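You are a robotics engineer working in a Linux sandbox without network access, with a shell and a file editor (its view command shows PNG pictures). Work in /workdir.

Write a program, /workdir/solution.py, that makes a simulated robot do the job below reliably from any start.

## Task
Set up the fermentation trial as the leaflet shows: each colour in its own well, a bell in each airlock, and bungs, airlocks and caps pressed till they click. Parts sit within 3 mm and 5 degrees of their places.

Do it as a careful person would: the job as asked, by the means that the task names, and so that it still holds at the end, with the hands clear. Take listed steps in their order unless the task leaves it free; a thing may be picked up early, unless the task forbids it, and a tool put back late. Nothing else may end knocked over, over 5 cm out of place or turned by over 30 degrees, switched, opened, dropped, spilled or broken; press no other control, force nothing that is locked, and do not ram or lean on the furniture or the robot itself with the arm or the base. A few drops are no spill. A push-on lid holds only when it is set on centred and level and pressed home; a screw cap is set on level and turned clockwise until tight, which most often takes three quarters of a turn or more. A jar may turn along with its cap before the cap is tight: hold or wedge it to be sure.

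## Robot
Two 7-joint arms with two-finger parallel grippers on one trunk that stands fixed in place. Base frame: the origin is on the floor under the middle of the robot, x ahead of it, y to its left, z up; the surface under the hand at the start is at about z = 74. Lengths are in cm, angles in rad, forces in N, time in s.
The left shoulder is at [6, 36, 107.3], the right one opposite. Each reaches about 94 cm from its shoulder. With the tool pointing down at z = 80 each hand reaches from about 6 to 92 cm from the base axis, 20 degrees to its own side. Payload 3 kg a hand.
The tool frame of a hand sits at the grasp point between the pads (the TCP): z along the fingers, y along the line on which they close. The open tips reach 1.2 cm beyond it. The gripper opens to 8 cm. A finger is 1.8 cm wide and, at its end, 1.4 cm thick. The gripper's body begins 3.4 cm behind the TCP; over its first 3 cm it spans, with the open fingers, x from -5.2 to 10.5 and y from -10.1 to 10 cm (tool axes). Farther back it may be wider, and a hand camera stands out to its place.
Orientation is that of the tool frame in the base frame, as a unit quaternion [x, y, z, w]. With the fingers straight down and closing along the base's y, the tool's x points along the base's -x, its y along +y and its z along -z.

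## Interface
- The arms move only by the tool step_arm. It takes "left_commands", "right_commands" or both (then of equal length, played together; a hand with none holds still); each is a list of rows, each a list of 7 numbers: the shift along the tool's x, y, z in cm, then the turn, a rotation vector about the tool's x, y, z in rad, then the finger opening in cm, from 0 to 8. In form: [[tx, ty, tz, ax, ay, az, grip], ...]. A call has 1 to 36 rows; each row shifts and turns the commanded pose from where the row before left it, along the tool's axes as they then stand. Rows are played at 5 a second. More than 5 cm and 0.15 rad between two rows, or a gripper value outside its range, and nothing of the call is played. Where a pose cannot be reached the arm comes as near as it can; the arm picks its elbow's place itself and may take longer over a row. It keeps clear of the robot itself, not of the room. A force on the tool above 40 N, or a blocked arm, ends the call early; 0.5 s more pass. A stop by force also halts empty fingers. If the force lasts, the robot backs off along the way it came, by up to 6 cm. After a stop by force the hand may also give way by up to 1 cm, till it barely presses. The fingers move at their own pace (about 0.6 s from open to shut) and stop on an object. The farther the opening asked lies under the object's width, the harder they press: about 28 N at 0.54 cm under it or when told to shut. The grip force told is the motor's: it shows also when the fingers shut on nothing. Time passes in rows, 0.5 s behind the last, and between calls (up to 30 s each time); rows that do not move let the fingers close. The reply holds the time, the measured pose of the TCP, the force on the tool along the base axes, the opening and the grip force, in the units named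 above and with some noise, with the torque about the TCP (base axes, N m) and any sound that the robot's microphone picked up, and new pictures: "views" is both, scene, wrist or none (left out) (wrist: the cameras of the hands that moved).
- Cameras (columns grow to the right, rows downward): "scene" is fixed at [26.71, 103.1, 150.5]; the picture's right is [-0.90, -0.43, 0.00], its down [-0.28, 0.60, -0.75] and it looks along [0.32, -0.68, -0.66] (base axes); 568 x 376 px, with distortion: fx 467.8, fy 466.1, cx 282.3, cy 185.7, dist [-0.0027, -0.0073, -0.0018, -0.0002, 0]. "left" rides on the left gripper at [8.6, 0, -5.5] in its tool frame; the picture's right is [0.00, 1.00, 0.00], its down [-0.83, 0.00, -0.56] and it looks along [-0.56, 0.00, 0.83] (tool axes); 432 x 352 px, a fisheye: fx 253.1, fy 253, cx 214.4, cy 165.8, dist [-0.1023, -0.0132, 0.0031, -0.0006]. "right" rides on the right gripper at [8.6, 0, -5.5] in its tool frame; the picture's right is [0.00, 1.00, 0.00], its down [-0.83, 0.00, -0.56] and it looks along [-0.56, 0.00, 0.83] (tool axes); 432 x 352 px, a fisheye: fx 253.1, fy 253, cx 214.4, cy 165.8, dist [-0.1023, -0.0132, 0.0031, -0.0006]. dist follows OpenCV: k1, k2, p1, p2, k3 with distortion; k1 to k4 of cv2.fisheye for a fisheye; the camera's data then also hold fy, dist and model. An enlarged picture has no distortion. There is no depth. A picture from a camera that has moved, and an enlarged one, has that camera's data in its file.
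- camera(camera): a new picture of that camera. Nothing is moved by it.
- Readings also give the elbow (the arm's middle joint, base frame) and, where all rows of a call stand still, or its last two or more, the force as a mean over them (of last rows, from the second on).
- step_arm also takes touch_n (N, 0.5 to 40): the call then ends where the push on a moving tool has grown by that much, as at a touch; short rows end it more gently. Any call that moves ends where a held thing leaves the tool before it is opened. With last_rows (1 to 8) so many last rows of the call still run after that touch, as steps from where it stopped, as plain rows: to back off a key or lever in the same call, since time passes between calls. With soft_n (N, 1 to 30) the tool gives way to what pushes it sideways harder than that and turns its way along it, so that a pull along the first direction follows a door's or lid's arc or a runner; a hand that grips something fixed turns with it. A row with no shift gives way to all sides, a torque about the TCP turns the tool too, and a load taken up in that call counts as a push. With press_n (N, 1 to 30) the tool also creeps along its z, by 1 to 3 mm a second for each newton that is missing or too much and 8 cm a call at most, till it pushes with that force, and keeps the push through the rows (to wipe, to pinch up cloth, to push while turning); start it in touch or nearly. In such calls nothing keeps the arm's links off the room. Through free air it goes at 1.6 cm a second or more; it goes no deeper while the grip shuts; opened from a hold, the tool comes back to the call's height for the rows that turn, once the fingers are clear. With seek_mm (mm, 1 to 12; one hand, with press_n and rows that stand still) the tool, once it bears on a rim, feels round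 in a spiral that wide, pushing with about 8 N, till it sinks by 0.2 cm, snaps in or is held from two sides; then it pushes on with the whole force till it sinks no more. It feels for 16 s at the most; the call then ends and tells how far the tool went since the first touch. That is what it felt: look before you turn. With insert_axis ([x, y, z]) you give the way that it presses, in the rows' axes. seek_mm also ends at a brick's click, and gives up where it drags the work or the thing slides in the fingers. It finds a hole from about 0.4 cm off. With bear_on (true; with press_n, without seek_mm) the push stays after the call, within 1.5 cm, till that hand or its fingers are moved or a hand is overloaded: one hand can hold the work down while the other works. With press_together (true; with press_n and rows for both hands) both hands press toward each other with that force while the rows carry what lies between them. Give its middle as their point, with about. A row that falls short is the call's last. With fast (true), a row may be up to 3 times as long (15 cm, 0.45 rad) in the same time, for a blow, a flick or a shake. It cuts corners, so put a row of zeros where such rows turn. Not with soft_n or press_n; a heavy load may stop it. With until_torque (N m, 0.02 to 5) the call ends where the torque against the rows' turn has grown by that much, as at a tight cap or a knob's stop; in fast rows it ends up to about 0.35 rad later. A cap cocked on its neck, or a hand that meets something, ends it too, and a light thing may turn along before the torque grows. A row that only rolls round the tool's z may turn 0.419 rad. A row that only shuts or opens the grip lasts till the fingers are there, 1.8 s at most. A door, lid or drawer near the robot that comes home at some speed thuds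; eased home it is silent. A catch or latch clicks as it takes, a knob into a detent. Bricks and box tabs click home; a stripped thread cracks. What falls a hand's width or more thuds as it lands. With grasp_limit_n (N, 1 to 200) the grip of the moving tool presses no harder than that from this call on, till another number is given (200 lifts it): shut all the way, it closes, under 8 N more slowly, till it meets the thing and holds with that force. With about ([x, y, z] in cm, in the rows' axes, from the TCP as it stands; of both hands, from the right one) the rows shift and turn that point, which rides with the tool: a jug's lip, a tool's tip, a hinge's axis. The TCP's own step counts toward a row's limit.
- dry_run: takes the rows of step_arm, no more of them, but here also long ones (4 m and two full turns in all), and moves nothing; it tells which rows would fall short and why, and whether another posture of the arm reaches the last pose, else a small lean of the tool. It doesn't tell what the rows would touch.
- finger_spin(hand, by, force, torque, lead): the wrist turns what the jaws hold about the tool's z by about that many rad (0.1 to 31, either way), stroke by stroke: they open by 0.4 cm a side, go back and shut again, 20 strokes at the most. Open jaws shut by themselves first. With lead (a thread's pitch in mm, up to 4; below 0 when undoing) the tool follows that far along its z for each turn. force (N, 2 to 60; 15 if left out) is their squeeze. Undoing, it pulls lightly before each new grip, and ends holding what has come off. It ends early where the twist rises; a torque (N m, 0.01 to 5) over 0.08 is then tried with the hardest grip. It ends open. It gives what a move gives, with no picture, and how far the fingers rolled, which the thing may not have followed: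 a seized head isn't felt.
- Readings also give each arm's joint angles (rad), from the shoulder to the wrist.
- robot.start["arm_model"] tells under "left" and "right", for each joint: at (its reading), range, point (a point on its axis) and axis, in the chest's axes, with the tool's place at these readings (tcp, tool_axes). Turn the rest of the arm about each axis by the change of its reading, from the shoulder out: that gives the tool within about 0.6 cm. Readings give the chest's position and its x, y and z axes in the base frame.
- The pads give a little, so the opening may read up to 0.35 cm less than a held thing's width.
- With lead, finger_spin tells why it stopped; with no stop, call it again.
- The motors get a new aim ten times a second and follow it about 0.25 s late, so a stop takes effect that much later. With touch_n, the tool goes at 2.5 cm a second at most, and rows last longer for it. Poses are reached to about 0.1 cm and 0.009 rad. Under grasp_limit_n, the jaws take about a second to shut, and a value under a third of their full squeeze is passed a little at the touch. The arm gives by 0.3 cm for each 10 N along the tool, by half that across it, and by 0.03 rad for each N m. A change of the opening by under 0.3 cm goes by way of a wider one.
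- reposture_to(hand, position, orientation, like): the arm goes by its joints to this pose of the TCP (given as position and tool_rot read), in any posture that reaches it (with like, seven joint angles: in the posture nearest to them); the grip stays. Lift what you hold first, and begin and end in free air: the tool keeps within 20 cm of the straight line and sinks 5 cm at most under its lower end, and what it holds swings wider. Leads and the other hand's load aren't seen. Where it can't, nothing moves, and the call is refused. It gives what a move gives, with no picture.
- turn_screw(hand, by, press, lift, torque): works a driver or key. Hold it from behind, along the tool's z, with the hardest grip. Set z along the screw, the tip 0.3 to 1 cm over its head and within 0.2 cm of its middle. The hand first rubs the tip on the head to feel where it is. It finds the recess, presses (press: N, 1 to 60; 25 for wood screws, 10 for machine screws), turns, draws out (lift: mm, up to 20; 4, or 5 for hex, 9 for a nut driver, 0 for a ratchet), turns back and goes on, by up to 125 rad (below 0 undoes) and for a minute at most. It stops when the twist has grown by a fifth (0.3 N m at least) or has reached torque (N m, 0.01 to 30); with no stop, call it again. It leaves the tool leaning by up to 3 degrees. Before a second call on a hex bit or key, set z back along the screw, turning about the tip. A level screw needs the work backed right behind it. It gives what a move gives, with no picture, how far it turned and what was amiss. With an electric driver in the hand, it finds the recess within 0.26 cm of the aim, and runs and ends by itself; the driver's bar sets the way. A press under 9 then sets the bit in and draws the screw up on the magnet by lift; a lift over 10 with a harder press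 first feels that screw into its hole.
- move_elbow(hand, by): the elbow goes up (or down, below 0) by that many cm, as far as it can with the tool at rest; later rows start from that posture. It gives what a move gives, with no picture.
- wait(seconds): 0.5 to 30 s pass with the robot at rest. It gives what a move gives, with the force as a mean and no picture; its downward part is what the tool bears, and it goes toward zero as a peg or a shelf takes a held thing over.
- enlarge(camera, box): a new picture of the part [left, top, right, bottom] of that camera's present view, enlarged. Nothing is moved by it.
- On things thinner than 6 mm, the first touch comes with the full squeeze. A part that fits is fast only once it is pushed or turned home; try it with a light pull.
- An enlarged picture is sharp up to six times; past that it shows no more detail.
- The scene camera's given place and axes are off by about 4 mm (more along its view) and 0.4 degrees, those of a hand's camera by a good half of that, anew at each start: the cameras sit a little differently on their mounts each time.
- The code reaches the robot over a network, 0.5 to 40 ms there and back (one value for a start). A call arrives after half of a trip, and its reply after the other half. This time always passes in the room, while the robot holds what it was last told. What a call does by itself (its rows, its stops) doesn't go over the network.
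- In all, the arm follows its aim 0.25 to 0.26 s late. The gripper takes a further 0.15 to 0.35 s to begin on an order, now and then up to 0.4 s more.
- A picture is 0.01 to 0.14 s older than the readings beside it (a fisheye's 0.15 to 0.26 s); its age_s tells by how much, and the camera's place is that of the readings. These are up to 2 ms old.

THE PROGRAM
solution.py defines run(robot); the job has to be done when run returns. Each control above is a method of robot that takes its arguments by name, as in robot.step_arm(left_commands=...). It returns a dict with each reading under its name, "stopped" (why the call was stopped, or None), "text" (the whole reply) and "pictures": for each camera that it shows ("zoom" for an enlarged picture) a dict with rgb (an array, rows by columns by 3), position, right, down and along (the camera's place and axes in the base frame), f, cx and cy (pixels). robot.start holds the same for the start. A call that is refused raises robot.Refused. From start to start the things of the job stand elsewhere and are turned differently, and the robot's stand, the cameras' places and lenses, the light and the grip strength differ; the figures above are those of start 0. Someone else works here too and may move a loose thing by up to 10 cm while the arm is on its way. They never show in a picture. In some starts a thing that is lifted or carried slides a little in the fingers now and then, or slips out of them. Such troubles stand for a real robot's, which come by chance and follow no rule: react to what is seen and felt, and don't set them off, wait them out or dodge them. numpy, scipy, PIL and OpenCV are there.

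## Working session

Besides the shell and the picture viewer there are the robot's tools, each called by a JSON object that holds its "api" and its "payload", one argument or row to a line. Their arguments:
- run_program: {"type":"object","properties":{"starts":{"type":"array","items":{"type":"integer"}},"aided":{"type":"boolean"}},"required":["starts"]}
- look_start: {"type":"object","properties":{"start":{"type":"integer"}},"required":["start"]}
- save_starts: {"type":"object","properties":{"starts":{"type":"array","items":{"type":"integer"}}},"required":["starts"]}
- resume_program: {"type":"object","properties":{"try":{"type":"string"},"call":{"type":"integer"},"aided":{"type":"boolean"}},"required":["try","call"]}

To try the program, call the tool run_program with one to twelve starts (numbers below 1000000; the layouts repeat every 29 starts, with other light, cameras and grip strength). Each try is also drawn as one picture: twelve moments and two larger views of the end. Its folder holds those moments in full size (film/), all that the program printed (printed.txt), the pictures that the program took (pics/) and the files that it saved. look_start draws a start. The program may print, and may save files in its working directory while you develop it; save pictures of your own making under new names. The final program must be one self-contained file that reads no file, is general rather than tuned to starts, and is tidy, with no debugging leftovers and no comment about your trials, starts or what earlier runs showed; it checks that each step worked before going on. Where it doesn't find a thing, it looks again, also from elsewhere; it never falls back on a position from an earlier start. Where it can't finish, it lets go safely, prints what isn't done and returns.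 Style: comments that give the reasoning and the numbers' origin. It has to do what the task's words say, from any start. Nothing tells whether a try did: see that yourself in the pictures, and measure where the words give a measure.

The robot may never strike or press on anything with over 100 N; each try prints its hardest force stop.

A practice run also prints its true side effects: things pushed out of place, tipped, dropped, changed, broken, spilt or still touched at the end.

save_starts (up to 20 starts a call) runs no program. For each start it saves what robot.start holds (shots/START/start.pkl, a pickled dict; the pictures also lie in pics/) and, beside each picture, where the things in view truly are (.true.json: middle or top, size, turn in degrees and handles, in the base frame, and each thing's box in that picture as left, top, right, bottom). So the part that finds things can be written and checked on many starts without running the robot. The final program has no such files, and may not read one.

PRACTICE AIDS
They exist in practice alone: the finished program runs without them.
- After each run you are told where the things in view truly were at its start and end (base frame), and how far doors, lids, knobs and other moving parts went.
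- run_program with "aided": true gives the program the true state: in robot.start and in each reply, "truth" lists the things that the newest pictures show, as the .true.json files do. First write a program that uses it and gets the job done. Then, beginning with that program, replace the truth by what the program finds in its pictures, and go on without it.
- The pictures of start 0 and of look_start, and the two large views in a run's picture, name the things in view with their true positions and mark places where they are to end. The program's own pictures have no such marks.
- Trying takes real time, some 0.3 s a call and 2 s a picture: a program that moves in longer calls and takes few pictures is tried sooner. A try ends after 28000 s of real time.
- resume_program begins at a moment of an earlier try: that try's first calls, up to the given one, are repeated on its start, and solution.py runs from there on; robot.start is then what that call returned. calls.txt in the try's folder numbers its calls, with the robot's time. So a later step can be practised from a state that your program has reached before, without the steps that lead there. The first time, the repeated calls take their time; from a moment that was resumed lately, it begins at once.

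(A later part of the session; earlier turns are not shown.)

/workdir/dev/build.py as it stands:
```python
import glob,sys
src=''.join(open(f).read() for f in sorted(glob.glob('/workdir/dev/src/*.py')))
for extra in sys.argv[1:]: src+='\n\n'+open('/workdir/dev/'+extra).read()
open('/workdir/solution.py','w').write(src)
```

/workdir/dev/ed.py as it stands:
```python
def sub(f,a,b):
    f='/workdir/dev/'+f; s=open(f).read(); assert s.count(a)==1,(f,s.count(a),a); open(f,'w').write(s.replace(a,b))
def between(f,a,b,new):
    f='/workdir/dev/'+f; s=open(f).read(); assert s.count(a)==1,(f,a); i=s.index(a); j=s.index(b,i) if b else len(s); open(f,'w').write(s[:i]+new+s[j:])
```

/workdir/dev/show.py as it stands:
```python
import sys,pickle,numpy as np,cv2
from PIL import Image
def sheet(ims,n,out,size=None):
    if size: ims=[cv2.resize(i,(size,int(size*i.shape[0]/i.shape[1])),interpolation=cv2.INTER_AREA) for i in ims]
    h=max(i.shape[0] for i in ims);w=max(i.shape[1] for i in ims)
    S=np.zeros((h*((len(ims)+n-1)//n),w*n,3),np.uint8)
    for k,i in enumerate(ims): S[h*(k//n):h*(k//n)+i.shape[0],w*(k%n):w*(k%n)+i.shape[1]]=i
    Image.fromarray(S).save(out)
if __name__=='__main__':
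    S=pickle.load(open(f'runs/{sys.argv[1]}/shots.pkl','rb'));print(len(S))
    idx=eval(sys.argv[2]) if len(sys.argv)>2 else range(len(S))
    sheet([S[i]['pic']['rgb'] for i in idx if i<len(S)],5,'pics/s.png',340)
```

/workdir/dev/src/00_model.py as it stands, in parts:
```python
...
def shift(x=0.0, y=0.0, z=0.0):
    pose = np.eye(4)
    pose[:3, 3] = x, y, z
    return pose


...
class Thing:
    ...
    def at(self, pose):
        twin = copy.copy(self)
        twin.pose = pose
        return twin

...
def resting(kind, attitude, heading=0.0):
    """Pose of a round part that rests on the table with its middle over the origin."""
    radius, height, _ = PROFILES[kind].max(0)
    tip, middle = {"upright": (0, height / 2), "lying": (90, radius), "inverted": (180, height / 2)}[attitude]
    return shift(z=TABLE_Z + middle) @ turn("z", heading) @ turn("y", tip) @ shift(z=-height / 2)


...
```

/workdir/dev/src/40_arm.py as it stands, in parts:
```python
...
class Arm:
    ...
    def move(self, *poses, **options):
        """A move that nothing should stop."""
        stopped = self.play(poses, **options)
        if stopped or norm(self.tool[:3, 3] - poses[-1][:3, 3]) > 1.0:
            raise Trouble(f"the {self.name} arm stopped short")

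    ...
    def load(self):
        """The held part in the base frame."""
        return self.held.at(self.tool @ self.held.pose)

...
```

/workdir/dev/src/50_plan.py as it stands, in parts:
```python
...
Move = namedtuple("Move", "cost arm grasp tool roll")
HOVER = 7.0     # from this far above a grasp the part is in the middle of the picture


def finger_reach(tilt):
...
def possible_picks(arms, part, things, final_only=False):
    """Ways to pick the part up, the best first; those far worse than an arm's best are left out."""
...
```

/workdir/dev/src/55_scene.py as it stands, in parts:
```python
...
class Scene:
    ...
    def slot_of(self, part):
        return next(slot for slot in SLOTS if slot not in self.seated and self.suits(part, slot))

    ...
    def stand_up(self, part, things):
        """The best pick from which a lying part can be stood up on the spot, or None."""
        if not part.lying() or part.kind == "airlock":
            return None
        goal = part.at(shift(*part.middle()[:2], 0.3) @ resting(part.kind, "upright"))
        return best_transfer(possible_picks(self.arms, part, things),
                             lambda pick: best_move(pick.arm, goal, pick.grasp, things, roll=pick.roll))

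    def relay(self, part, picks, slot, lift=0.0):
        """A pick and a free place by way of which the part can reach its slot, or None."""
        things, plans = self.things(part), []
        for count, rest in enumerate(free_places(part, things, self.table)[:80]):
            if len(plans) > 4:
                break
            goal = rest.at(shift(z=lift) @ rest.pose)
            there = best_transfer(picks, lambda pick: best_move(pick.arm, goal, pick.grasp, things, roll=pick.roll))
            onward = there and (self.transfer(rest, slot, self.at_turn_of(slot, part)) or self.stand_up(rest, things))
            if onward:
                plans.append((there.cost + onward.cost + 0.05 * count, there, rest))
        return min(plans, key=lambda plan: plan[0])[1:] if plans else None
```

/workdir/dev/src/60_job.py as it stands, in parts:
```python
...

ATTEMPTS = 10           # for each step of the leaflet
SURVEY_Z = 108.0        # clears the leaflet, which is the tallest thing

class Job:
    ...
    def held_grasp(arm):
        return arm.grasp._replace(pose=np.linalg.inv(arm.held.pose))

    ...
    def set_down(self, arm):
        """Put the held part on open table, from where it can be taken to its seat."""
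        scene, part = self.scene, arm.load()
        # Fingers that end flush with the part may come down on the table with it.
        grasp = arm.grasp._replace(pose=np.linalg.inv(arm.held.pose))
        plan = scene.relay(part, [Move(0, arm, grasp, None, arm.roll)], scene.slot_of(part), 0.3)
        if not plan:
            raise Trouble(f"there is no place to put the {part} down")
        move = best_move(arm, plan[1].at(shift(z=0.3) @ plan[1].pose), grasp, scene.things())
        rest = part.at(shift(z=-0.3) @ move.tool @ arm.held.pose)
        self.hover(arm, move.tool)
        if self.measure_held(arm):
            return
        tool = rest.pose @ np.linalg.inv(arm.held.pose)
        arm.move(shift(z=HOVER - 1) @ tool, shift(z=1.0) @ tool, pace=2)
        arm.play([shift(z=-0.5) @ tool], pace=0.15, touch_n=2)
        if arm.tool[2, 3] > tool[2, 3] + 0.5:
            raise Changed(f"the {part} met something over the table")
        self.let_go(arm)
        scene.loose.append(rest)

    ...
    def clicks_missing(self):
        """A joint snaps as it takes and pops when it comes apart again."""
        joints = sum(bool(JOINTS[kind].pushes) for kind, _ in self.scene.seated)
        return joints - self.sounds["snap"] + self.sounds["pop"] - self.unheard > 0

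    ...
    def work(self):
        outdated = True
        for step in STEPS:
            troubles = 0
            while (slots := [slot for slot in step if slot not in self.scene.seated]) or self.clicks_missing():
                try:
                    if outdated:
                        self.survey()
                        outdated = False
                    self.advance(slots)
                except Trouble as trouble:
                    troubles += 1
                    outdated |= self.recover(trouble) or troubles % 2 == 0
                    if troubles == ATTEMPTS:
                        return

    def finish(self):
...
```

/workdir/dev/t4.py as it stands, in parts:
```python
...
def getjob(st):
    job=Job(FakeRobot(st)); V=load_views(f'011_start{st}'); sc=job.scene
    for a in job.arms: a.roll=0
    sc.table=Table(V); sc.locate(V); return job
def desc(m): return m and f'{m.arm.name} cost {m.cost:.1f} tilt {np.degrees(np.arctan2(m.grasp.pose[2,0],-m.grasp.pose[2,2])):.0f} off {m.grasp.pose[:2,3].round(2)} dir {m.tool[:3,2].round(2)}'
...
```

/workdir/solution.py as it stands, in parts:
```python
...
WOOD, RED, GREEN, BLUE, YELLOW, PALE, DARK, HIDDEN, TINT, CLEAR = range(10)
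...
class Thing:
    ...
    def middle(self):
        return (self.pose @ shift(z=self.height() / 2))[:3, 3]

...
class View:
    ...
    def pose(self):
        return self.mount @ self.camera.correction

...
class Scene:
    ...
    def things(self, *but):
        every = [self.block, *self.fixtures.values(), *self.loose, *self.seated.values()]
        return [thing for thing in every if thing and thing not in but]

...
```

```bash
cd /workdir/dev; cat src/30_measure.py; cat t4.py x_rec.py x_log.py cl.sh
```

```text
# ---------------------------------------------------------------- measuring by edges
# An edge sample is a row: a point (3), the edge's direction (3), a direction into the
# material that it bounds (3), and that material.

def edge_rows(points, along, inward, material):
    columns = [np.broadcast_to(part, points.shape) for part in (points, along, inward)]
    return np.column_stack(columns + [np.broadcast_to(material, len(points))])


def line_edge(start, end, inward, material, spacing):
    start, end = np.array(start, float), np.array(end, float)
    count = max(1, int(norm(end - start) / spacing))
    points = start + (np.arange(count)[:, None] + 0.5) / count * (end - start)
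    return edge_rows(points, unit(end - start), inward, material)


def ring_edge(x, z, radius, material, inside):
    radial = circle(max(10, int(12 * radius)))
    return edge_rows([x, 0, z] + radius * radial, np.cross(UP, radial), -radial if inside else radial, material)


def round_edges(part, eye):
    """Outlines and colour borders of a round part, for an eye given in the part's frame."""
    profile = PROFILES[part.kind]
    materials = np.where(profile[:, 2] == TINT, part.colour, profile[:, 2])
    slopes = unit(np.diff(profile[:, :2], axis=0))
    rows = []
    for i in range(1, len(profile) - 1):
        (radius, z, _), radial = profile[i], circle(max(12, int(26 * profile[i, 0])))
        points = radius * radial + z * UP
        below, above = (radial * dr + dz * UP for dr, dz in slopes[i - 1:i + 1])
        seen_below, seen_above = (dot(radial * dz - dr * UP, eye - points) > 0 for dr, dz in slopes[i - 1:i + 1])
        border = materials[i - 1] != materials[i] or materials[i] == CLEAR
        use_below = seen_below & (~seen_above | (materials[i - 1] < materials[i]))
        rows.append(edge_rows(points, np.cross(UP, radial), np.where(use_below[:, None], -below, above),
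                              np.where(use_below, materials[i - 1], materials[i]))
                    [(seen_below != seen_above) | (border & seen_below)])
        # The two lines along which the sight grazes the face above this circle.
        (dr, dz), (next_radius, next_z, _) = slopes[i], profile[i + 1]
        grazing = (radius + dr / max(dz, 1e-6) * (eye[2] - z)) / max(norm(eye[:2]), 1e-6)
        if next_z - z > 0.4 and abs(grazing) < 0.95:
            for side in (-1, 1):
                angle = np.arctan2(eye[1], eye[0]) + side * np.arccos(grazing)
                out = np.array([np.cos(angle), np.sin(angle), 0])
                rows.append(line_edge(radius * out + z * UP, next_radius * out + next_z * UP, -out, materials[i], 0.25))
    rows = np.vstack(rows)
    path = rows[:, None, :3] + unit(eye - rows[:, None, :3]) * np.arange(0.1, 12, 0.15)[:, None]
    width = np.interp(path[..., 2], profile[1:-1, 1], profile[1:-1, 0], left=0, right=0)
    return rows[~(norm(path[..., :2]) < width - 0.04).any(1)]      # not behind the part itself


def strip_edges(half_length, half_width, z):
    x, y = half_length, half_width
    return [row for side in (-1, 1) for row in (
        line_edge((1 - x, side * y, z), (x - 1, side * y, z), (0, -side, 0), PALE, 0.6),
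        line_edge((side * x, 1 - y, z), (side * x, y - 1, z), (-side, 0, 0), PALE, 0.4))]


def plate_edges(eye):
    """The plate's outlines: upper edges where a wall faces away from the eye, else lower ones."""
    rows = np.vstack(strip_edges(*PLATE) + [ring_edge(x, PLATE[2], NECK_HOLE, PALE, False) for x in WELLS])
    facing = dot(rows[:, 6:9], eye - rows[:, :3]) < 0
    rows[facing, 2] = 0
    # A hole's lower edge shows only where the sight passes through its upper opening.
    top = rows[:, :3] + (eye - rows[:, :3]) * PLATE[2] / max(eye[2], 1)
    covered = facing & within(top[:, 0], top[:, 1], *PLATE[:2]) & (from_wells(top[:, 0], top[:, 1]) > NECK_HOLE)
    return rows[~covered]


def edges_of(thing, eye):
    if thing.kind in PROFILES:
        return round_edges(thing, local(thing.pose, eye))
    if thing.kind == "plate":
        return plate_edges(local(thing.pose, eye))
    if thing.kind == "block":
        rows = [ring_edge(x, BLOCK_TOP, radius, colour, radius == RING[1])
                for x, colour in zip(WELLS, thing.rings) for radius in RING]
    elif thing.kind == "rack":
        rows = strip_edges(9.5, 2.0, 3.3)
    else:
        up_sheet = SHEET[:3, 1]
        rows = [line_edge((-21, 0, 0), (21, 0, 0), up_sheet, PALE, 0.8)] + [
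            line_edge((x, 0, 0), (x, 0, 0) + 20 * up_sheet, (-np.sign(x), 0, 0), PALE, 0.8) for x in (-21, 21)]
    return np.vstack(rows)


def visible_edges(thing, view, others):
    """The thing's edge samples, in the base frame, that nothing hides from the view."""
    rows = edges_of(thing, view.eye)
    rows[:, :3] = carry(thing.pose, rows[:, :3])
    rows[:, 3:9] = (rows[:, 3:9].reshape(-1, 3) @ thing.pose[:3, :3].T).reshape(-1, 6)
    sight = rows[:, :3] - view.eye
    solids = view.hand + [solid for other in others for solid in other.solids()]
    hidden = blocked(solids, view.eye, unit(sight), 0.08, norm(sight) - 0.3)
    return rows[~hidden & view.contains(view.project(rows[:, :3]), 4)]


def edge_evidence(view, rows, reach):
    """Look across each edge sample, reach cm to both sides.

    Returns the samples' pixels and normals, the offsets looked at (in pixels), and for each
    sample and offset how much an edge of the right kind shows there (0 to 1).
    """
    pixels = view.project(rows[:, :3])
    along = unit(view.project(rows[:, :3] + 0.01 * rows[:, 3:6]) - pixels)
    normals = along[:, ::-1] * [1, -1]
    normals *= -np.sign(dot(view.project(rows[:, :3] + 0.01 * rows[:, 6:9]) - pixels, normals) + 1e-9)[:, None]
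    count = int(2 * reach * view.scale(rows[:, :3].mean(0))) + 12
    offsets = np.arange(-count, count + 1) * 0.5
    across = pixels[:, None] + offsets[:, None] * normals[:, None]
    rgb = sum(view.colours(across + aside * along[:, None]) for aside in (-1.5, 0, 1.5)) / 3
    slope = norm(ndimage.gaussian_filter1d(rgb, 1.5, axis=1, order=1)) * 2

    # Going outwards, the sample's material has to fade: by hue, by darkness or by paleness.
    # A pale thing in the hand's shadow is darker than the table, but still greyer.
    hue, light = hues(rgb), np.log(rgb[..., 2] + rgb[..., 1] + 20)
    material = rows[:, 9:]

    def fall(signal):
        return np.roll(signal, 5, 1) - np.roll(signal, -5, 1)

    fade = np.select([material == colour for colour in COLOUR_NAMES] + [material == DARK, material == CLEAR],
                     [fall(hue[colour]) for colour in COLOUR_NAMES] + [-fall(light) / 0.25, np.abs(fall(light)) / 0.04],
                     np.maximum(fall(light) / 0.08, -fall(hue[WOOD]) / 0.5))
    peak = (slope >= np.roll(slope, 1, 1)) & (slope > np.roll(slope, -1, 1)) & view.contains(across, 2)
    evidence = peak * np.clip(fade, 0, 1) * slope / (slope + 1.5)      # grain gives slopes of about 1
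    evidence[:, :5] = evidence[:, -5:] = 0
    before, after = np.roll(slope, 1, 1), np.roll(slope, -1, 1)
    exact = offsets + 0.25 * (after - before) / np.maximum(2 * slope - before - after, 1e-6)
    return pixels, normals, np.where(peak, exact, offsets), evidence


class Fit:
    """Moves a thing, within a given spread, until its edges lie on those in the views.

    The six unknowns are a shift and a turn in the axes of `frame`; `spread` holds their
    standard deviations.  With `camera`, that camera's error on its mount is fitted as well.
    """

    def __init__(self, thing, views, spread, others=(), frame=None, camera=None):
        self.thing, self.views, self.others, self.camera = thing.at(thing.pose), views, others, camera
        self.frame = shift(*thing.middle()) if frame is None else frame
        self.start = np.linalg.inv(self.frame) @ thing.pose
        # A hand camera sits about 0.2 cm and 0.25 degrees off its stated place.
        self.spread = np.maximum(np.r_[spread, [0.25] * 3 + [0.006] * 3 if camera else []], 1e-4)
        self.state = np.zeros(len(self.spread))
        random = np.random.default_rng(0)
        for share in (1.0, 0.4, 0.15):
            self._search(share * self.spread * random.standard_normal((3000, len(self.state))))
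        for tolerance in (3, 2, 1.3, 1, 1):
            self._refine(tolerance)
        self._apply(self.state)
        self.pose = self.thing.pose

    def _apply(self, state):
        self.thing.pose = self.frame @ motion(state[:3], state[3:6]) @ self.start
        if self.camera:
            self.camera.correction = motion(state[6:9], state[9:])

    def _look(self, view, reach):
        """Edge evidence at the present state, and how each unknown moves the samples across their edges."""
        self._apply(self.state)
        rows = visible_edges(self.thing, view, self.others)
        if len(rows) < 8:
            return None
        pixels, normals, offsets, evidence = edge_evidence(view, rows, reach)
        own, gradient = local(self.thing.pose, rows[:, :3]), []
        for nudge in np.eye(len(self.state)) * 1e-4:
            self._apply(self.state + nudge)
            gradient.append(dot(view.project(carry(self.thing.pose, own)) - pixels, normals) / 1e-4)
        # An edge counts as met within a pixel, or within the 0.03 cm to which sizes are known.
        return np.transpose(gradient), offsets, evidence, max(1.0, 0.03 * view.scale(self.thing.middle()))

    def _looks(self, reach):
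        return [look for look in (self._look(view, reach) for view in self.views) if look]

    def _search(self, steps):
        """Take the best of many random steps, so that no stray edge nearby catches the fit."""
        steps[0] = 0
        score = np.zeros(len(steps))
        samples = 0
        for gradient, offsets, evidence, slack in self._looks(3 * steps[:, :3].std(0).max() + 0.3):
            moved = steps @ gradient.T
            blur = 2 * max(slack, 0.15 * np.sqrt((moved ** 2).mean()))
            soft = np.minimum(ndimage.gaussian_filter1d(evidence, blur, axis=1, mode="constant") * 2.5 * blur, 1)
            index = np.clip(np.rint(2 * moved).astype(int) + offsets.shape[1] // 2, 0, offsets.shape[1] - 1)
            score += soft[np.arange(len(soft)), index].sum(1)
            samples += len(soft)
        prior = (((self.state + steps) / self.spread) ** 2).sum(1)
        self.state = self.state + steps[np.argmax(score / max(samples, 1) - 0.008 * prior)]

    def _refine(self, tolerance):
        """One step of weighted least squares towards the nearest edges."""
        information, pull = np.diag(self.spread ** -2.0), -self.state / self.spread ** 2
        met = []
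        for gradient, offsets, evidence, slack in self._looks(0.3):
            weights = evidence * np.exp(-0.5 * (offsets / (1.3 * tolerance * slack)) ** 2)
            nearest = np.arange(len(weights)), weights.argmax(1)
            # Neighbouring samples share their errors: a view is worth about 30 free ones.
            weight = weights[nearest] * min(1, 30 / len(weights)) / (0.5 * slack) ** 2
            information += gradient.T @ (gradient * weight[:, None])
            pull += gradient.T @ (weight * offsets[nearest])
            met += list(weights[nearest] > 0.25)
        self.state = self.state + np.linalg.solve(information, pull)
        self.samples, self.support = len(met), np.mean(met) if met else 0.0


def facing(part, eye):
    """Sine of the angle at which an eye looks at the nearer end of a part; below 0 for its underside."""
    seen = local(part.pose, eye)
    return unit(seen - np.clip(seen[..., 2:], 0, part.height()) * UP)[..., 2]


def upside_down(part, views):
    """Whether a bell or cap, whose outline is the same either way up, has its opening where the top should be."""
    view = max(views, key=lambda view: abs(facing(part, view.eye)))
    angle = facing(part, view.eye)
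    if part.kind not in MOUTHS or abs(angle) < 0.25:
        return False
    rings = np.array([(MOUTHS[part.kind] + out) * circle(48) for out in (-0.15, 0.1)]) + (angle > 0) * part.height() * UP
    inside, outside = np.log(view.colours(view.project(carry(part.pose, rings))).sum(-1) + 10)
    # A closed end is lit evenly; at an open one the brightness jumps along most of the rim.
    return (np.median(np.abs(outside - inside)) > 0.07) == (angle > 0)


def fit_fallen(part, views, others):
    """The best fit for a part that may lean on something or point the other way."""
    size = np.ptp(surface(SOLIDS[part.kind], 5.0), axis=0)
    # The spread about each axis moves the part's ends by 0.7 cm at most.
    angles = np.minimum(1.4 / np.array([size[1:].max(), size[::2].max(), size[:2].max()]), 0.15)
    ends = [np.eye(4)] + [turn("x", 180)] * (part.kind in ("bottle", "bung", "airlock"))
    leans = [motion((0, 0, 0), 2.7 * angles * way) for way in circle(8)]
    starts = [part.turned(end) for end in ends] + [shift(z=0.8) @ part.turned(lean) for lean in leans]
    best = None
    for start in starts:
        fit = Fit(part.at(start), views, [0.7, 0.7, 0.7, *angles], others, start @ shift(z=part.height() / 2))
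        best = max(best or fit, fit, key=lambda fit: fit.support)
        if best.support > 0.9:
            break
    return best
# offline planning on the surveyed layouts
from lib import *
np.set_printoptions(suppress=True)
class FakeRobot:
    def __init__(s,st): s.start=pickle.load(open(f'/workdir/shots/{st}/start.pkl','rb'))
def getjob(st):
    job=Job(FakeRobot(st)); V=load_views(f'011_start{st}'); sc=job.scene
    for a in job.arms: a.roll=0
    sc.table=Table(V); sc.locate(V); return job
def desc(m): return m and f'{m.arm.name} cost {m.cost:.1f} tilt {np.degrees(np.arctan2(m.grasp.pose[2,0],-m.grasp.pose[2,2])):.0f} off {m.grasp.pose[:2,3].round(2)} dir {m.tool[:3,2].round(2)}'
def report(job):
    sc=job.scene
    for part in sorted(sc.loose,key=lambda p:list(JOINTS).index(p.kind)):
        t=time.time(); slot=sc.slot_of(part); m=sc.transfer(part,slot,sc.at_turn_of(slot,part)); tag=''
        if not m:
            picks=possible_picks(job.arms,part,sc.things(part)); r=picks and sc.relay(part,picks,slot); m=r and r[0]; tag=f'RELAY {r and r[1].pose[:2,3]} later-picks {len(possible_picks(job.arms,part,sc.at_turn_of(slot,part)))}'
        if tag or m.cost>3: print('  ',part,part.middle().round(),tag,desc(m),f'{time.time()-t:.1f}s')
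if __name__=='__main__':
  for st in map(int,sys.argv[1:]):
    job=getjob(st); t=time.time(); print('START',st); report(job); print('   total',round(time.time()-t))
# stress test: make a mess, forget about it, then do the job
_w0=Job.work
def _drop(s,part,phi,h,at=None):
    sc=s.scene; things=sc.things(part)
    if part.kind=='plate':
        goals=[shift(*at)@turn('z',hd)@shift(x=8,z=3.5) for hd in range(0,360,30)]
        goals=[g for g in goals if min(distance(so,carry(g@shift(z=-3.5),surface(SOLIDS['plate'],2))).min() for t in things for so in t.solids() if t.pose[2,3]+t.height()>77.2)>1.5]
    else:
        goals=[shift(*r.pose[:2,3],TABLE_Z+h)@turn('z',hd)@turn('y',phi) for r in free_places(part,things,sc.table)[:12:4] for hd in range(0,360,60)]
    picks=possible_picks(s.arms,part,things)
    if phi>95: picks=[m for m in (best_move(a,part,g,things) for a in s.arms for g in grasps_of(part) if abs(abs(g.pose[2,2])-.707)<.01 and not g.pose[0,3]) if m]
    plans=[(m,g) for g in goals for m in [best_transfer(sorted(picks,key=lambda m:m.cost),lambda p:best_move(p.arm,part.at(g),p.grasp,things))] if m]
    if not plans: return print('NO DROP',part)
    m,g=min(plans,key=lambda p:p[0].cost); a=m.arm; part.examined=True; s.pick(part,m)
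    t=best_move(a,part.at(g),m.grasp,things).tool
    try: s.hover(a,t); a.move(t,pace=2)
    except Trouble as e: print('drop trouble',e)
    sc.loose.append(part.at(shift(z=1.5-a.load().middle()[2]+TABLE_Z)@a.load().pose)); a.set_grip(m.grasp.opening); a.held=None; a.rise(8); print('DROPPED',part,phi,g[:3,3])
def _work(s):
    s.survey(); sc=s.scene; k=int(abs(s.arms[0].tool[0,3]+s.arms[0].robot.start['left_position'][0])*100)%2
    of=lambda kind:sorted((p for p in sc.loose if p.kind==kind),key=lambda p:p.pose[0,3])
    c,b,u,al=of('cap'),of('bell'),of('bung'),of('airlock')
    jobs=[(c[0],140,14),(b[0],75,7),(u[0],80,8)] if k else [(c[0],88,5),(b[0],165,18),(al[0],60,9),(c[1],150,16)]
    for p,phi,h in jobs:
        try: _drop(s,p,phi,h)
        except Trouble as t: s.recover(t)
    if k:
        try: _drop(s,of('plate')[0],0,0,u[1].pose[:3,3])
        except Trouble as t: s.recover(t)
    sc.loose=[]; sc.complete=False; s.surveys=0; print('MESS DONE',k,_t())
    _w0(s)
Job.work=_work
# ---- development logging (not part of the final program)
import pickle as _pk, time as _time, traceback as _tb
_LOG=[]; _J=[None]
def _t(): return max(a.reply['time_s'] for a in _J[0].arms)
def _pv(v): return dict(pic={k:x for k,x in v.picture.items()},tool=v.tool,arm=[a.name for a in _J[0].arms if a.camera is v.camera][0],opening=v.opening_,corr=v.camera.correction,gain=v.camera.gain)
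_vi=View.__init__
def _vinit(s,picture,camera,tool,opening,load=()): _vi(s,picture,camera,tool,opening,load); s.opening_=opening
View.__init__=_vinit
def _pt(t): return dict(kind=t.kind,colour=t.colour,pose=t.pose,rings=t.rings)
_fi=Fit.__init__
def _finit(s,thing,views,spread,others=(),frame=None,camera=None):
    _fi(s,thing,views,spread,others,frame,camera)
    who=_tb.extract_stack(limit=4); who=who[-3].name if who[-2].name=='measure' else who[-2].name
    if who not in('sharpen','fit_fallen') or (s.support<.6 and who=='sharpen') or (who=='fit_fallen' and s.support>.6): print(f'  [{len(_LOG)}] t{_t():.0f} {who} {thing} sup {s.support:.2f}/{s.samples} d {s.state[:3].round(2)} r {s.state[3:6].round(3)} at {s.thing.middle().round(2)}'+(f' cam {s.state[6:].round(3)}' if camera else ''))
    _LOG.append(dict(type='fit',who=who,thing=_pt(thing),views=[_pv(v) for v in views] if who!='sharpen' else [],spread=spread,others=[_pt(o) for o in others],frame=frame,pose=s.pose,support=s.support,t=_t()))
Fit.__init__=_finit
_lo=Scene.locate
def _locate(s,views,*a,**k):
    _lo(s,views,*a,**k)
    print(f' [{len(_LOG)}] LOCATE',len(s.loose),' | '.join(f'{p} {p.middle()[:2].round(1)} {p.score:.2f}'+('' if p.pose[2,2]>.9 else f' axis{p.pose[:3,2].round(1)}') for p in s.loose))
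    _LOG.append(dict(type='locate',views=[_pv(v) for v in views],things=[_pt(o) for o in s.things()],seated={k:_pt(v) for k,v in s.seated.items()}))
Scene.locate=_locate
_lk=Arm.look
def _look(s):
    v=_lk(s)
    if _tb.extract_stack(limit=2)[0].name!='tour': _LOG.append(dict(type='look',views=[_pv(v)],things=[_pt(o) for o in _J[0].scene.things()],t=_t()))
    return v
Arm.look=_look
_pl=Arm.play
def _play(s,poses,pace=4.8,**o):
    r=_pl(s,poses,pace,**o); rep=s.reply
    if o or r or rep.get('heard'): print(f'    t{_t():.0f} {s.name} {({k:v for k,v in o.items() if k!="insert_axis"})} left {(poses[-1][:3,3]-s.tool[:3,3]).round(2)} F {rep[s.name+"_contact_force"]} open {s.opening} heard {rep.get("heard")} stop {str(r)[:110]}')
    if not r and norm(poses[-1][:3,3]-s.tool[:3,3])>0.6 and not o: print('    SHORT',s.name,'aim',poses[-1][:3,3].round(1),'pred',postures(s.side,s.tool[None]),[l for l in rep['text'].split('\n') if 'reach' in l or 'stopped' in l],rep[s.name+'_joint angles'])
    return r
Arm.play=_play
_pi=Job.pick
def _pick(s,part,move):
    g=move.grasp; print(f'PICK t{_t():.0f} {part} at {part.middle().round(1)} {move.arm.name} cost {move.cost:.1f} tilt {np.degrees(np.arctan2(g.pose[2,0],-g.pose[2,2])):.0f} off {g.pose[:2,3].round(2)} final {g.final} roll {move.roll:.1f}')
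    _pi(s,part,move); print('    grip',move.arm.opening)
Job.pick=_pick
for _n in ('press_from_above','press_from_beside'):
    def _w(f,n):
        def g(s,slot): print(f'PRESS t{_t():.0f}',n,slot,dict(s.sounds)); return f(s,slot)
        return g
    setattr(Job,_n,_w(getattr(Job,_n),_n))
_ji=Job.__init__
def _jinit(s,robot): _J[0]=s; _ji(s,robot)
Job.__init__=_jinit
_run=run
def run(robot):
    np.set_printoptions(suppress=True,linewidth=250); t=_time.process_time()
    try: _run(robot)
    except Exception: print(_tb.format_exc()[-1500:])
    finally:
        for e in _LOG:
            for v in e['views']:
                if not isinstance(v['pic']['rgb'],bytes): v['pic']['rgb']=cv2.imencode('.jpg',v['pic']['rgb'],[1,97,cv2.IMWRITE_JPEG_SAMPLING_FACTOR,cv2.IMWRITE_JPEG_SAMPLING_FACTOR_444])[1].tobytes()
        _pk.dump(_LOG,open('log.pkl','wb'))
        print('\n'*3+' '*1500)
        print('END seated',len(_J[0].scene.seated),'cpu',round(_time.process_time()-t))

ATTEMPTS=4
_rc=Job.recover
def _recover(s,tr):
    print(f'Trouble t{_t():.0f}',type(tr).__name__,tr); return _rc(s,tr)
Job.recover=_recover
_ex=Job.examine
def _examine(s,part):
    b=f'{part} {part.middle().round(1)} {part.pose[:3,2].round(2)} score {part.score:.2f}'; _ex(s,part)
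    print(f'EXAMINE t{_t():.0f} [{len(_LOG)-1}]',b,'->',part.middle().round(2),part.pose[:3,2].round(2))
    tr=s.arms[0].robot.camera(camera='scene').get('truth',[])
    print('   truth',[(t['name'],t['centre'],t['tilt']) for t in tr if norm(np.array(t['centre'])-part.middle())<3])
Job.examine=_examine
_sd=Job.set_down
def _setdown(s,arm):
    h=arm.held; _sd(s,arm)
    if not arm.held: p=s.scene.loose[-1]; print(f'SETDOWN t{_t():.0f} {p} {p.middle().round(1)} {p.pose[:3,2].round(2)}')
Job.set_down=_setdown
#!/bin/bash
# condensed log
grep -E '^(PRESS|EXAMINE|SETDOWN|DROPPED|   truth|PICK|Trouble|The |Not |END|  \[|    t|    grip| \[|.*Error|<run)' /workdir/runs/$1*/printed.txt | tr -s ' ' | sed -E 's/stop stopped in row ([0-9]+).*/STOP\1/; s/heard None//; s/stop None//' | cut -c1-${2:-170}
```

```bash
cd /workdir/dev; cat lib.py | head -30; cat > /tmp/d.py <<'E'
import sys; sys.path.insert(0,'/workdir/dev')
from t4 import *
job=getjob(9); sc=job.scene
for p in sc.loose: print(p,p.middle().round(1),p.pose[:3,2].round(2),round(p.score,2))
al=[p for p in sc.loose if p.kind=='airlock' and p.colour==RED][0]
for but in ([],[p for p in sc.loose if p is not al]):
    pk=possible_picks(job.arms,al,sc.things(al,*but)); print(len(pk),[desc(m) for m in pk[:3]])
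E
python /tmp/d.py; diff <(sed -n '/^def grasps_of/,/^def side_grasps/p' ../runs/027_start59/solution.py) <(sed -n '/^def grasps_of/,/^def side_grasps/p' src/50_plan.py); diff <(sed -n '/^def rate_tools/,/^def best_move/p' ../runs/027_start59/solution.py) <(sed -n '/^def rate_tools/,/^def best_move/p' src/50_plan.py)
```

```text
import glob,pickle,sys,time,numpy as np
from PIL import Image
sys.path.insert(0,'/workdir/dev')
for f in sorted(glob.glob('/workdir/dev/src/*.py')): exec(compile(open(f).read(),f,'exec'))
from show import sheet
def tool_of(read,h): return motion(read[h+'_position'],Rotation.from_quat(read[h+'_tool_rot']).as_rotvec())
def load_views(run,cams=None,balance=True):
    S=pickle.load(open(f'/workdir/runs/{run}/shots.pkl','rb')); cams=cams or {'left':Camera(),'right':Camera()}
    V=[]
    for s in S:
        if s['cam']=='scene': V.append(None); continue
        v=View(s['pic'],cams[s['cam']],tool_of(s['read'],s['cam']),s['read'][s['cam']+'_opening']); v.shot=s; V.append(v)
    if balance:
        for c in cams.values():
            vs=[v for v in V if v and v.camera is c and v.fisheye]
            if vs: c.balance(vs)
    return V
LC=np.array([(150,128,95),(255,0,0),(0,200,0),(0,0,255),(255,255,0),(230,230,230),(0,0,0),(90,0,90)],np.uint8)
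def draw(view,things,others=(),k=1):
    im=np.clip(view.picture['rgb']*view.camera.gain,0,255).astype(np.uint8).copy()
    if k>1: im=cv2.resize(im,None,fx=k,fy=k,interpolation=cv2.INTER_CUBIC)
    for th in things:
        r=visible_edges(th,view,[o for o in others if o is not th])
        for u in view.project(r[:,:3]): cv2.circle(im,tuple(np.rint(((u+.5)*k-.5)*16).astype(int)),16,(255,255,0) if th.kind!='bell' else (255,0,255),-1,cv2.LINE_AA,4)
    return im
def yaw_of(p): return round(float(np.degrees(np.arctan2(p[1,0],p[0,0]))),2)
plate [83.2  5.2 76. ] [0. 0. 1.] 0.98
red cap [ 53.  -30.9  74.7] [0. 0. 1.] 0.87
red bung [62.7 29.2 75.6] [0. 0. 1.] 0.84
green bung [53.6 19.7 75.6] [0. 0. 1.] 0.79
blue cap [51.  10.9 74.7] [0. 0. 1.] 0.77
green cap [ 70.2 -22.5  74.7] [0. 0. 1.] 0.76
yellow bell [60.3 -1.5 75.4] [0. 0. 1.] 0.73
blue bung [69.1 35.4 75.5] [0. 0. 1.] 0.71
green airlock [ 70.1 -30.5  77.7] [0. 0. 1.] 0.71
green bottle [77.2 46.4 79.9] [0. 0. 1.] 0.71
red bottle [82.9 36.7 79.9] [0. 0. 1.] 0.7
blue airlock [ 83.4 -16.6  77.7] [0. 0. 1.] 0.68
yellow bell [ 87.5 -30.5  75.4] [0. 0. 1.] 0.66
blue bottle [54.  40.1 79.9] [0. 0. 1.] 0.65
yellow bell [ 88.5 -23.2  75.4] [0. 0. 1.] 0.55
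red airlock [ 84.6 -35.3  75.7] [1. 0. 0.] 0.47
0 []
2 ['right cost 2.6 tilt 105 off [0. 0.] dir [ 0.26 -0.   -0.97]', 'right cost 2.7 tilt 105 off [0.55 0.  ] dir [ 0.26  0.1  -0.96]']
4c4
<         return plate_grasps()
---
>         return plate_grasps(part)
11,14c11,16
<     if part.pose[2, 2] < 0.7:       # these serve to turn it over on the table
<         for side, tilt, short in itertools.product((-1, 1), range(75, 151, 15), (0, 0.45)):
<             height = min(middle, part.height() - 0.1 - finger_reach(180 - tilt)) if tilt > 90 else middle
<             grasps.append(Grasp(leaning(height, side * tilt, short), width, width + 1.7, 1 + ((tilt - 90) / 40) ** 2 + short, False))
---
>     if not part.upright():      # these serve to turn it over on the table, so they reach down to neither end
>         for side, tilt, short in itertools.product((-1, 1), range(45, 151, 15), (0, 0.55)):
>             reach = 0.25 + finger_reach(min(tilt, 180 - tilt))
>             height = min(middle, part.height() - reach) if tilt > 90 else max(middle, reach * (tilt < 75))
>             cost = 1 + ((tilt - 90) / 40) ** 2 + short
>             grasps.append(Grasp(leaning(height, side * tilt, short), width, width + 1.7, cost, False))
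6c6
<     cost[fingers[..., 2].min(1) < TABLE_Z + 0.02] = np.inf
---
>     cost[fingers[..., 2].min(1) < TABLE_Z + 0.15] = np.inf      # the hand misses its aim by 0.1 cm
```

```bash
cd /workdir/dev; cat > /tmp/d.py <<'E'
import sys; sys.path.insert(0,'/workdir/dev')
from t4 import *
job=getjob(9); sc=job.scene
al=[p for p in sc.loose if p.kind=='airlock' and p.colour==RED][0]
for o in sc.loose:
    if o is al: continue
    pk=possible_picks(job.arms,al,sc.things(al,o))
    if pk: print(o,o.middle().round(),len(pk),[desc(m) for m in pk[:3]])
E
python /tmp/d.py; ls ../runs | tr '\n' ' '; ./cl.sh 020_start9 | grep -E 'PICK|Trouble|SETD' | head -8; ls ../shots/9/pics
```

```text
yellow bell [ 87. -30.  75.] 2 ['right cost 2.6 tilt 105 off [0. 0.] dir [ 0.26 -0.   -0.97]', 'right cost 2.7 tilt 105 off [0.55 0.  ] dir [ 0.26  0.1  -0.96]']
002_start0 003_start9 004_start0 005_start0 006_start0 007_start0 008_start0 009_start0 010_start0 011_start10 011_start12 011_start13 011_start14 011_start17 011_start2 011_start5 011_start9 012_start13 013_start0 014_start0 015_start0 016_start0 017_start0 018_start14 018_start17 018_start2 018_start9 019_start0 020_start2 020_start9 021_start0 022_start0 023_start0 024_start0 025_start0 026_start35 026_start36 026_start39 026_start46 027_start59 027_start61 027_start62 027_start63 027_start66 027_start69 027_start70 027_start71 027_start73 027_start74 027_start76 027_start77 028_start100 028_start88 028_start99 PICK t150 plate at [83.2 5.5 76. ] left cost 2.7 tilt 15 off [4.25 0.12] final False roll -2.7
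PICK t204 yellow bell at [ 87.3 -30.2 75.4] right cost 3.1 tilt 25 off [0. 0.] final True roll 1.8
PICK t276 green bottle at [77.5 46.3 79.9] left cost 0.5 tilt -0 off [0. 0.] final True roll -0.3
PICK t339 blue bottle at [54.3 40.4 79.9] left cost 1.0 tilt -5 off [0. 0.] final True roll -0.4
PICK t372 red bottle at [82.8 36.8 79.9] left cost 0.7 tilt -0 off [0. 0.] final True roll -0.4
PICK t403 plate at [46. -4. 74.4] left cost 1.0 tilt -0 off [0. 0.] final True roll -0.3
PICK t450 green bung at [53.7 19.9 75.6] left cost 0.5 tilt 5 off [0. 0.] final True roll -0.6
PICK t481 blue bung at [69.2 35.6 75.6] left cost 0.9 tilt 5 off [0. 0.] final True roll 0.0
000_left.json
000_left.png
000_left.true.json
000_right.json
000_right.png
000_right.true.json
000_scene.json
000_scene.png
000_scene.true.json
```

```bash
cd /workdir/dev; cat > /tmp/e.py <<'E'
import sys; sys.path.insert(0,'/workdir/dev')
from ed import *
sub('src/55_scene.py','def relay(self, part, picks, slot, lift=0.0):','def relay(self, part, picks, slot):')
sub('src/55_scene.py','goal = rest.at(shift(z=lift) @ rest.pose)','goal = rest.at(BY_TOUCH @ rest.pose)')
sub('src/55_scene.py','''goal = part.at(shift(*part.middle()[:2], 0.3) @ resting(part.kind, "upright"))''','''goal = part.at(BY_TOUCH @ shift(*part.middle()[:2]) @ resting(part.kind, "upright"))''')
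sub('src/50_plan.py','''HOVER = 7.0     # from this far above a grasp the part is in the middle of the picture
''','''HOVER = 7.0     # from this far above a grasp the part is in the middle of the picture
BY_TOUCH = shift(z=0.3)     # a part is planned to end this far over the table; the rest is felt for
''')
sub('src/60_job.py','''        scene, part = self.scene, arm.load()
        # Fingers that end flush with the part may come down on the table with it.
        grasp = arm.grasp._replace(pose=np.linalg.inv(arm.held.pose))
        plan = scene.relay(part, [Move(0, arm, grasp, None, arm.roll)], scene.slot_of(part), 0.3)
''','''        scene, part, grasp = self.scene, arm.load(), self.held_grasp(arm)
        plan = scene.relay(part, [Move(0, arm, grasp, None, arm.roll)], scene.slot_of(part))
''')
sub('src/60_job.py','''plan[1].at(shift(z=0.3) @ plan[1].pose), grasp, scene.things())
        rest = part.at(shift(z=-0.3) @ move.tool @ arm.held.pose)''','''plan[1].at(BY_TOUCH @ plan[1].pose), grasp, scene.things())
        rest = part.at(np.linalg.inv(BY_TOUCH) @ move.tool @ arm.held.pose)''')
sub('src/60_job.py','''ATTEMPTS = 10           # for each step of the leaflet
''','''ATTEMPTS = 10           # troubles that are put up with in each step of the leaflet
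ACTIONS = 60            # in each step; ten times what three parts need if all goes well
''')
sub('src/60_job.py','''            troubles = 0
            while (slots := [slot for slot in step if slot not in self.scene.seated]) or self.clicks_missing():
                try:
''','''            troubles = actions = 0
            while (slots := [slot for slot in step if slot not in self.scene.seated]) or self.clicks_missing():
                if troubles == ATTEMPTS or actions == ACTIONS:
                    return
                actions += 1
                try:
''')
sub('src/60_job.py','''                    if troubles == ATTEMPTS:
                        return
''','')
E
python /tmp/e.py; python t4.py 9 2 14 17
```

```text
START 9
   plate [83.  5. 76.] RELAY [ 42. -12.] later-picks 10 left cost 2.5 tilt 15 off [4.25 0.12] dir [ 0.26  0.   -0.97] 1.3s
   red airlock [ 85. -35.  76.] RELAY [] later-picks 0 [] 4.4s
   total 29
START 2
   plate [89.  6. 76.] RELAY [42. -8.] later-picks 4 left cost 6.3 tilt 25 off [4.25 0.21] dir [ 0.42 -0.   -0.91] 1.2s
   blue cap [ 88. -40.  75.]  right cost 3.7 tilt 15 off [0. 0.] dir [ 0.21 -0.15 -0.97] 1.0s
   total 25
START 14
   plate [78. 11. 76.] RELAY [34.  0.] later-picks 10 left cost 1.3 tilt -0 off [-4.25  0.  ] dir [-0.  0. -1.] 1.0s
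   green airlock [ 94. -19.  78.]  right cost 10.2 tilt 55 off [0.85 0.  ] dir [ 0.61  0.55 -0.57] 1.1s
   total 19
START 17
   plate [90. 12. 76.] RELAY [46. 44.] later-picks 4 left cost 6.4 tilt 20 off [13.1   0.17] dir [ 0.34  0.01 -0.94] 1.0s
   total 20
```

```bash
cd /workdir/dev; python build.py x_log.py x_rec.py; python -c "import ast;ast.parse(open('/workdir/solution.py').read())"
```

```text
(no output)
```

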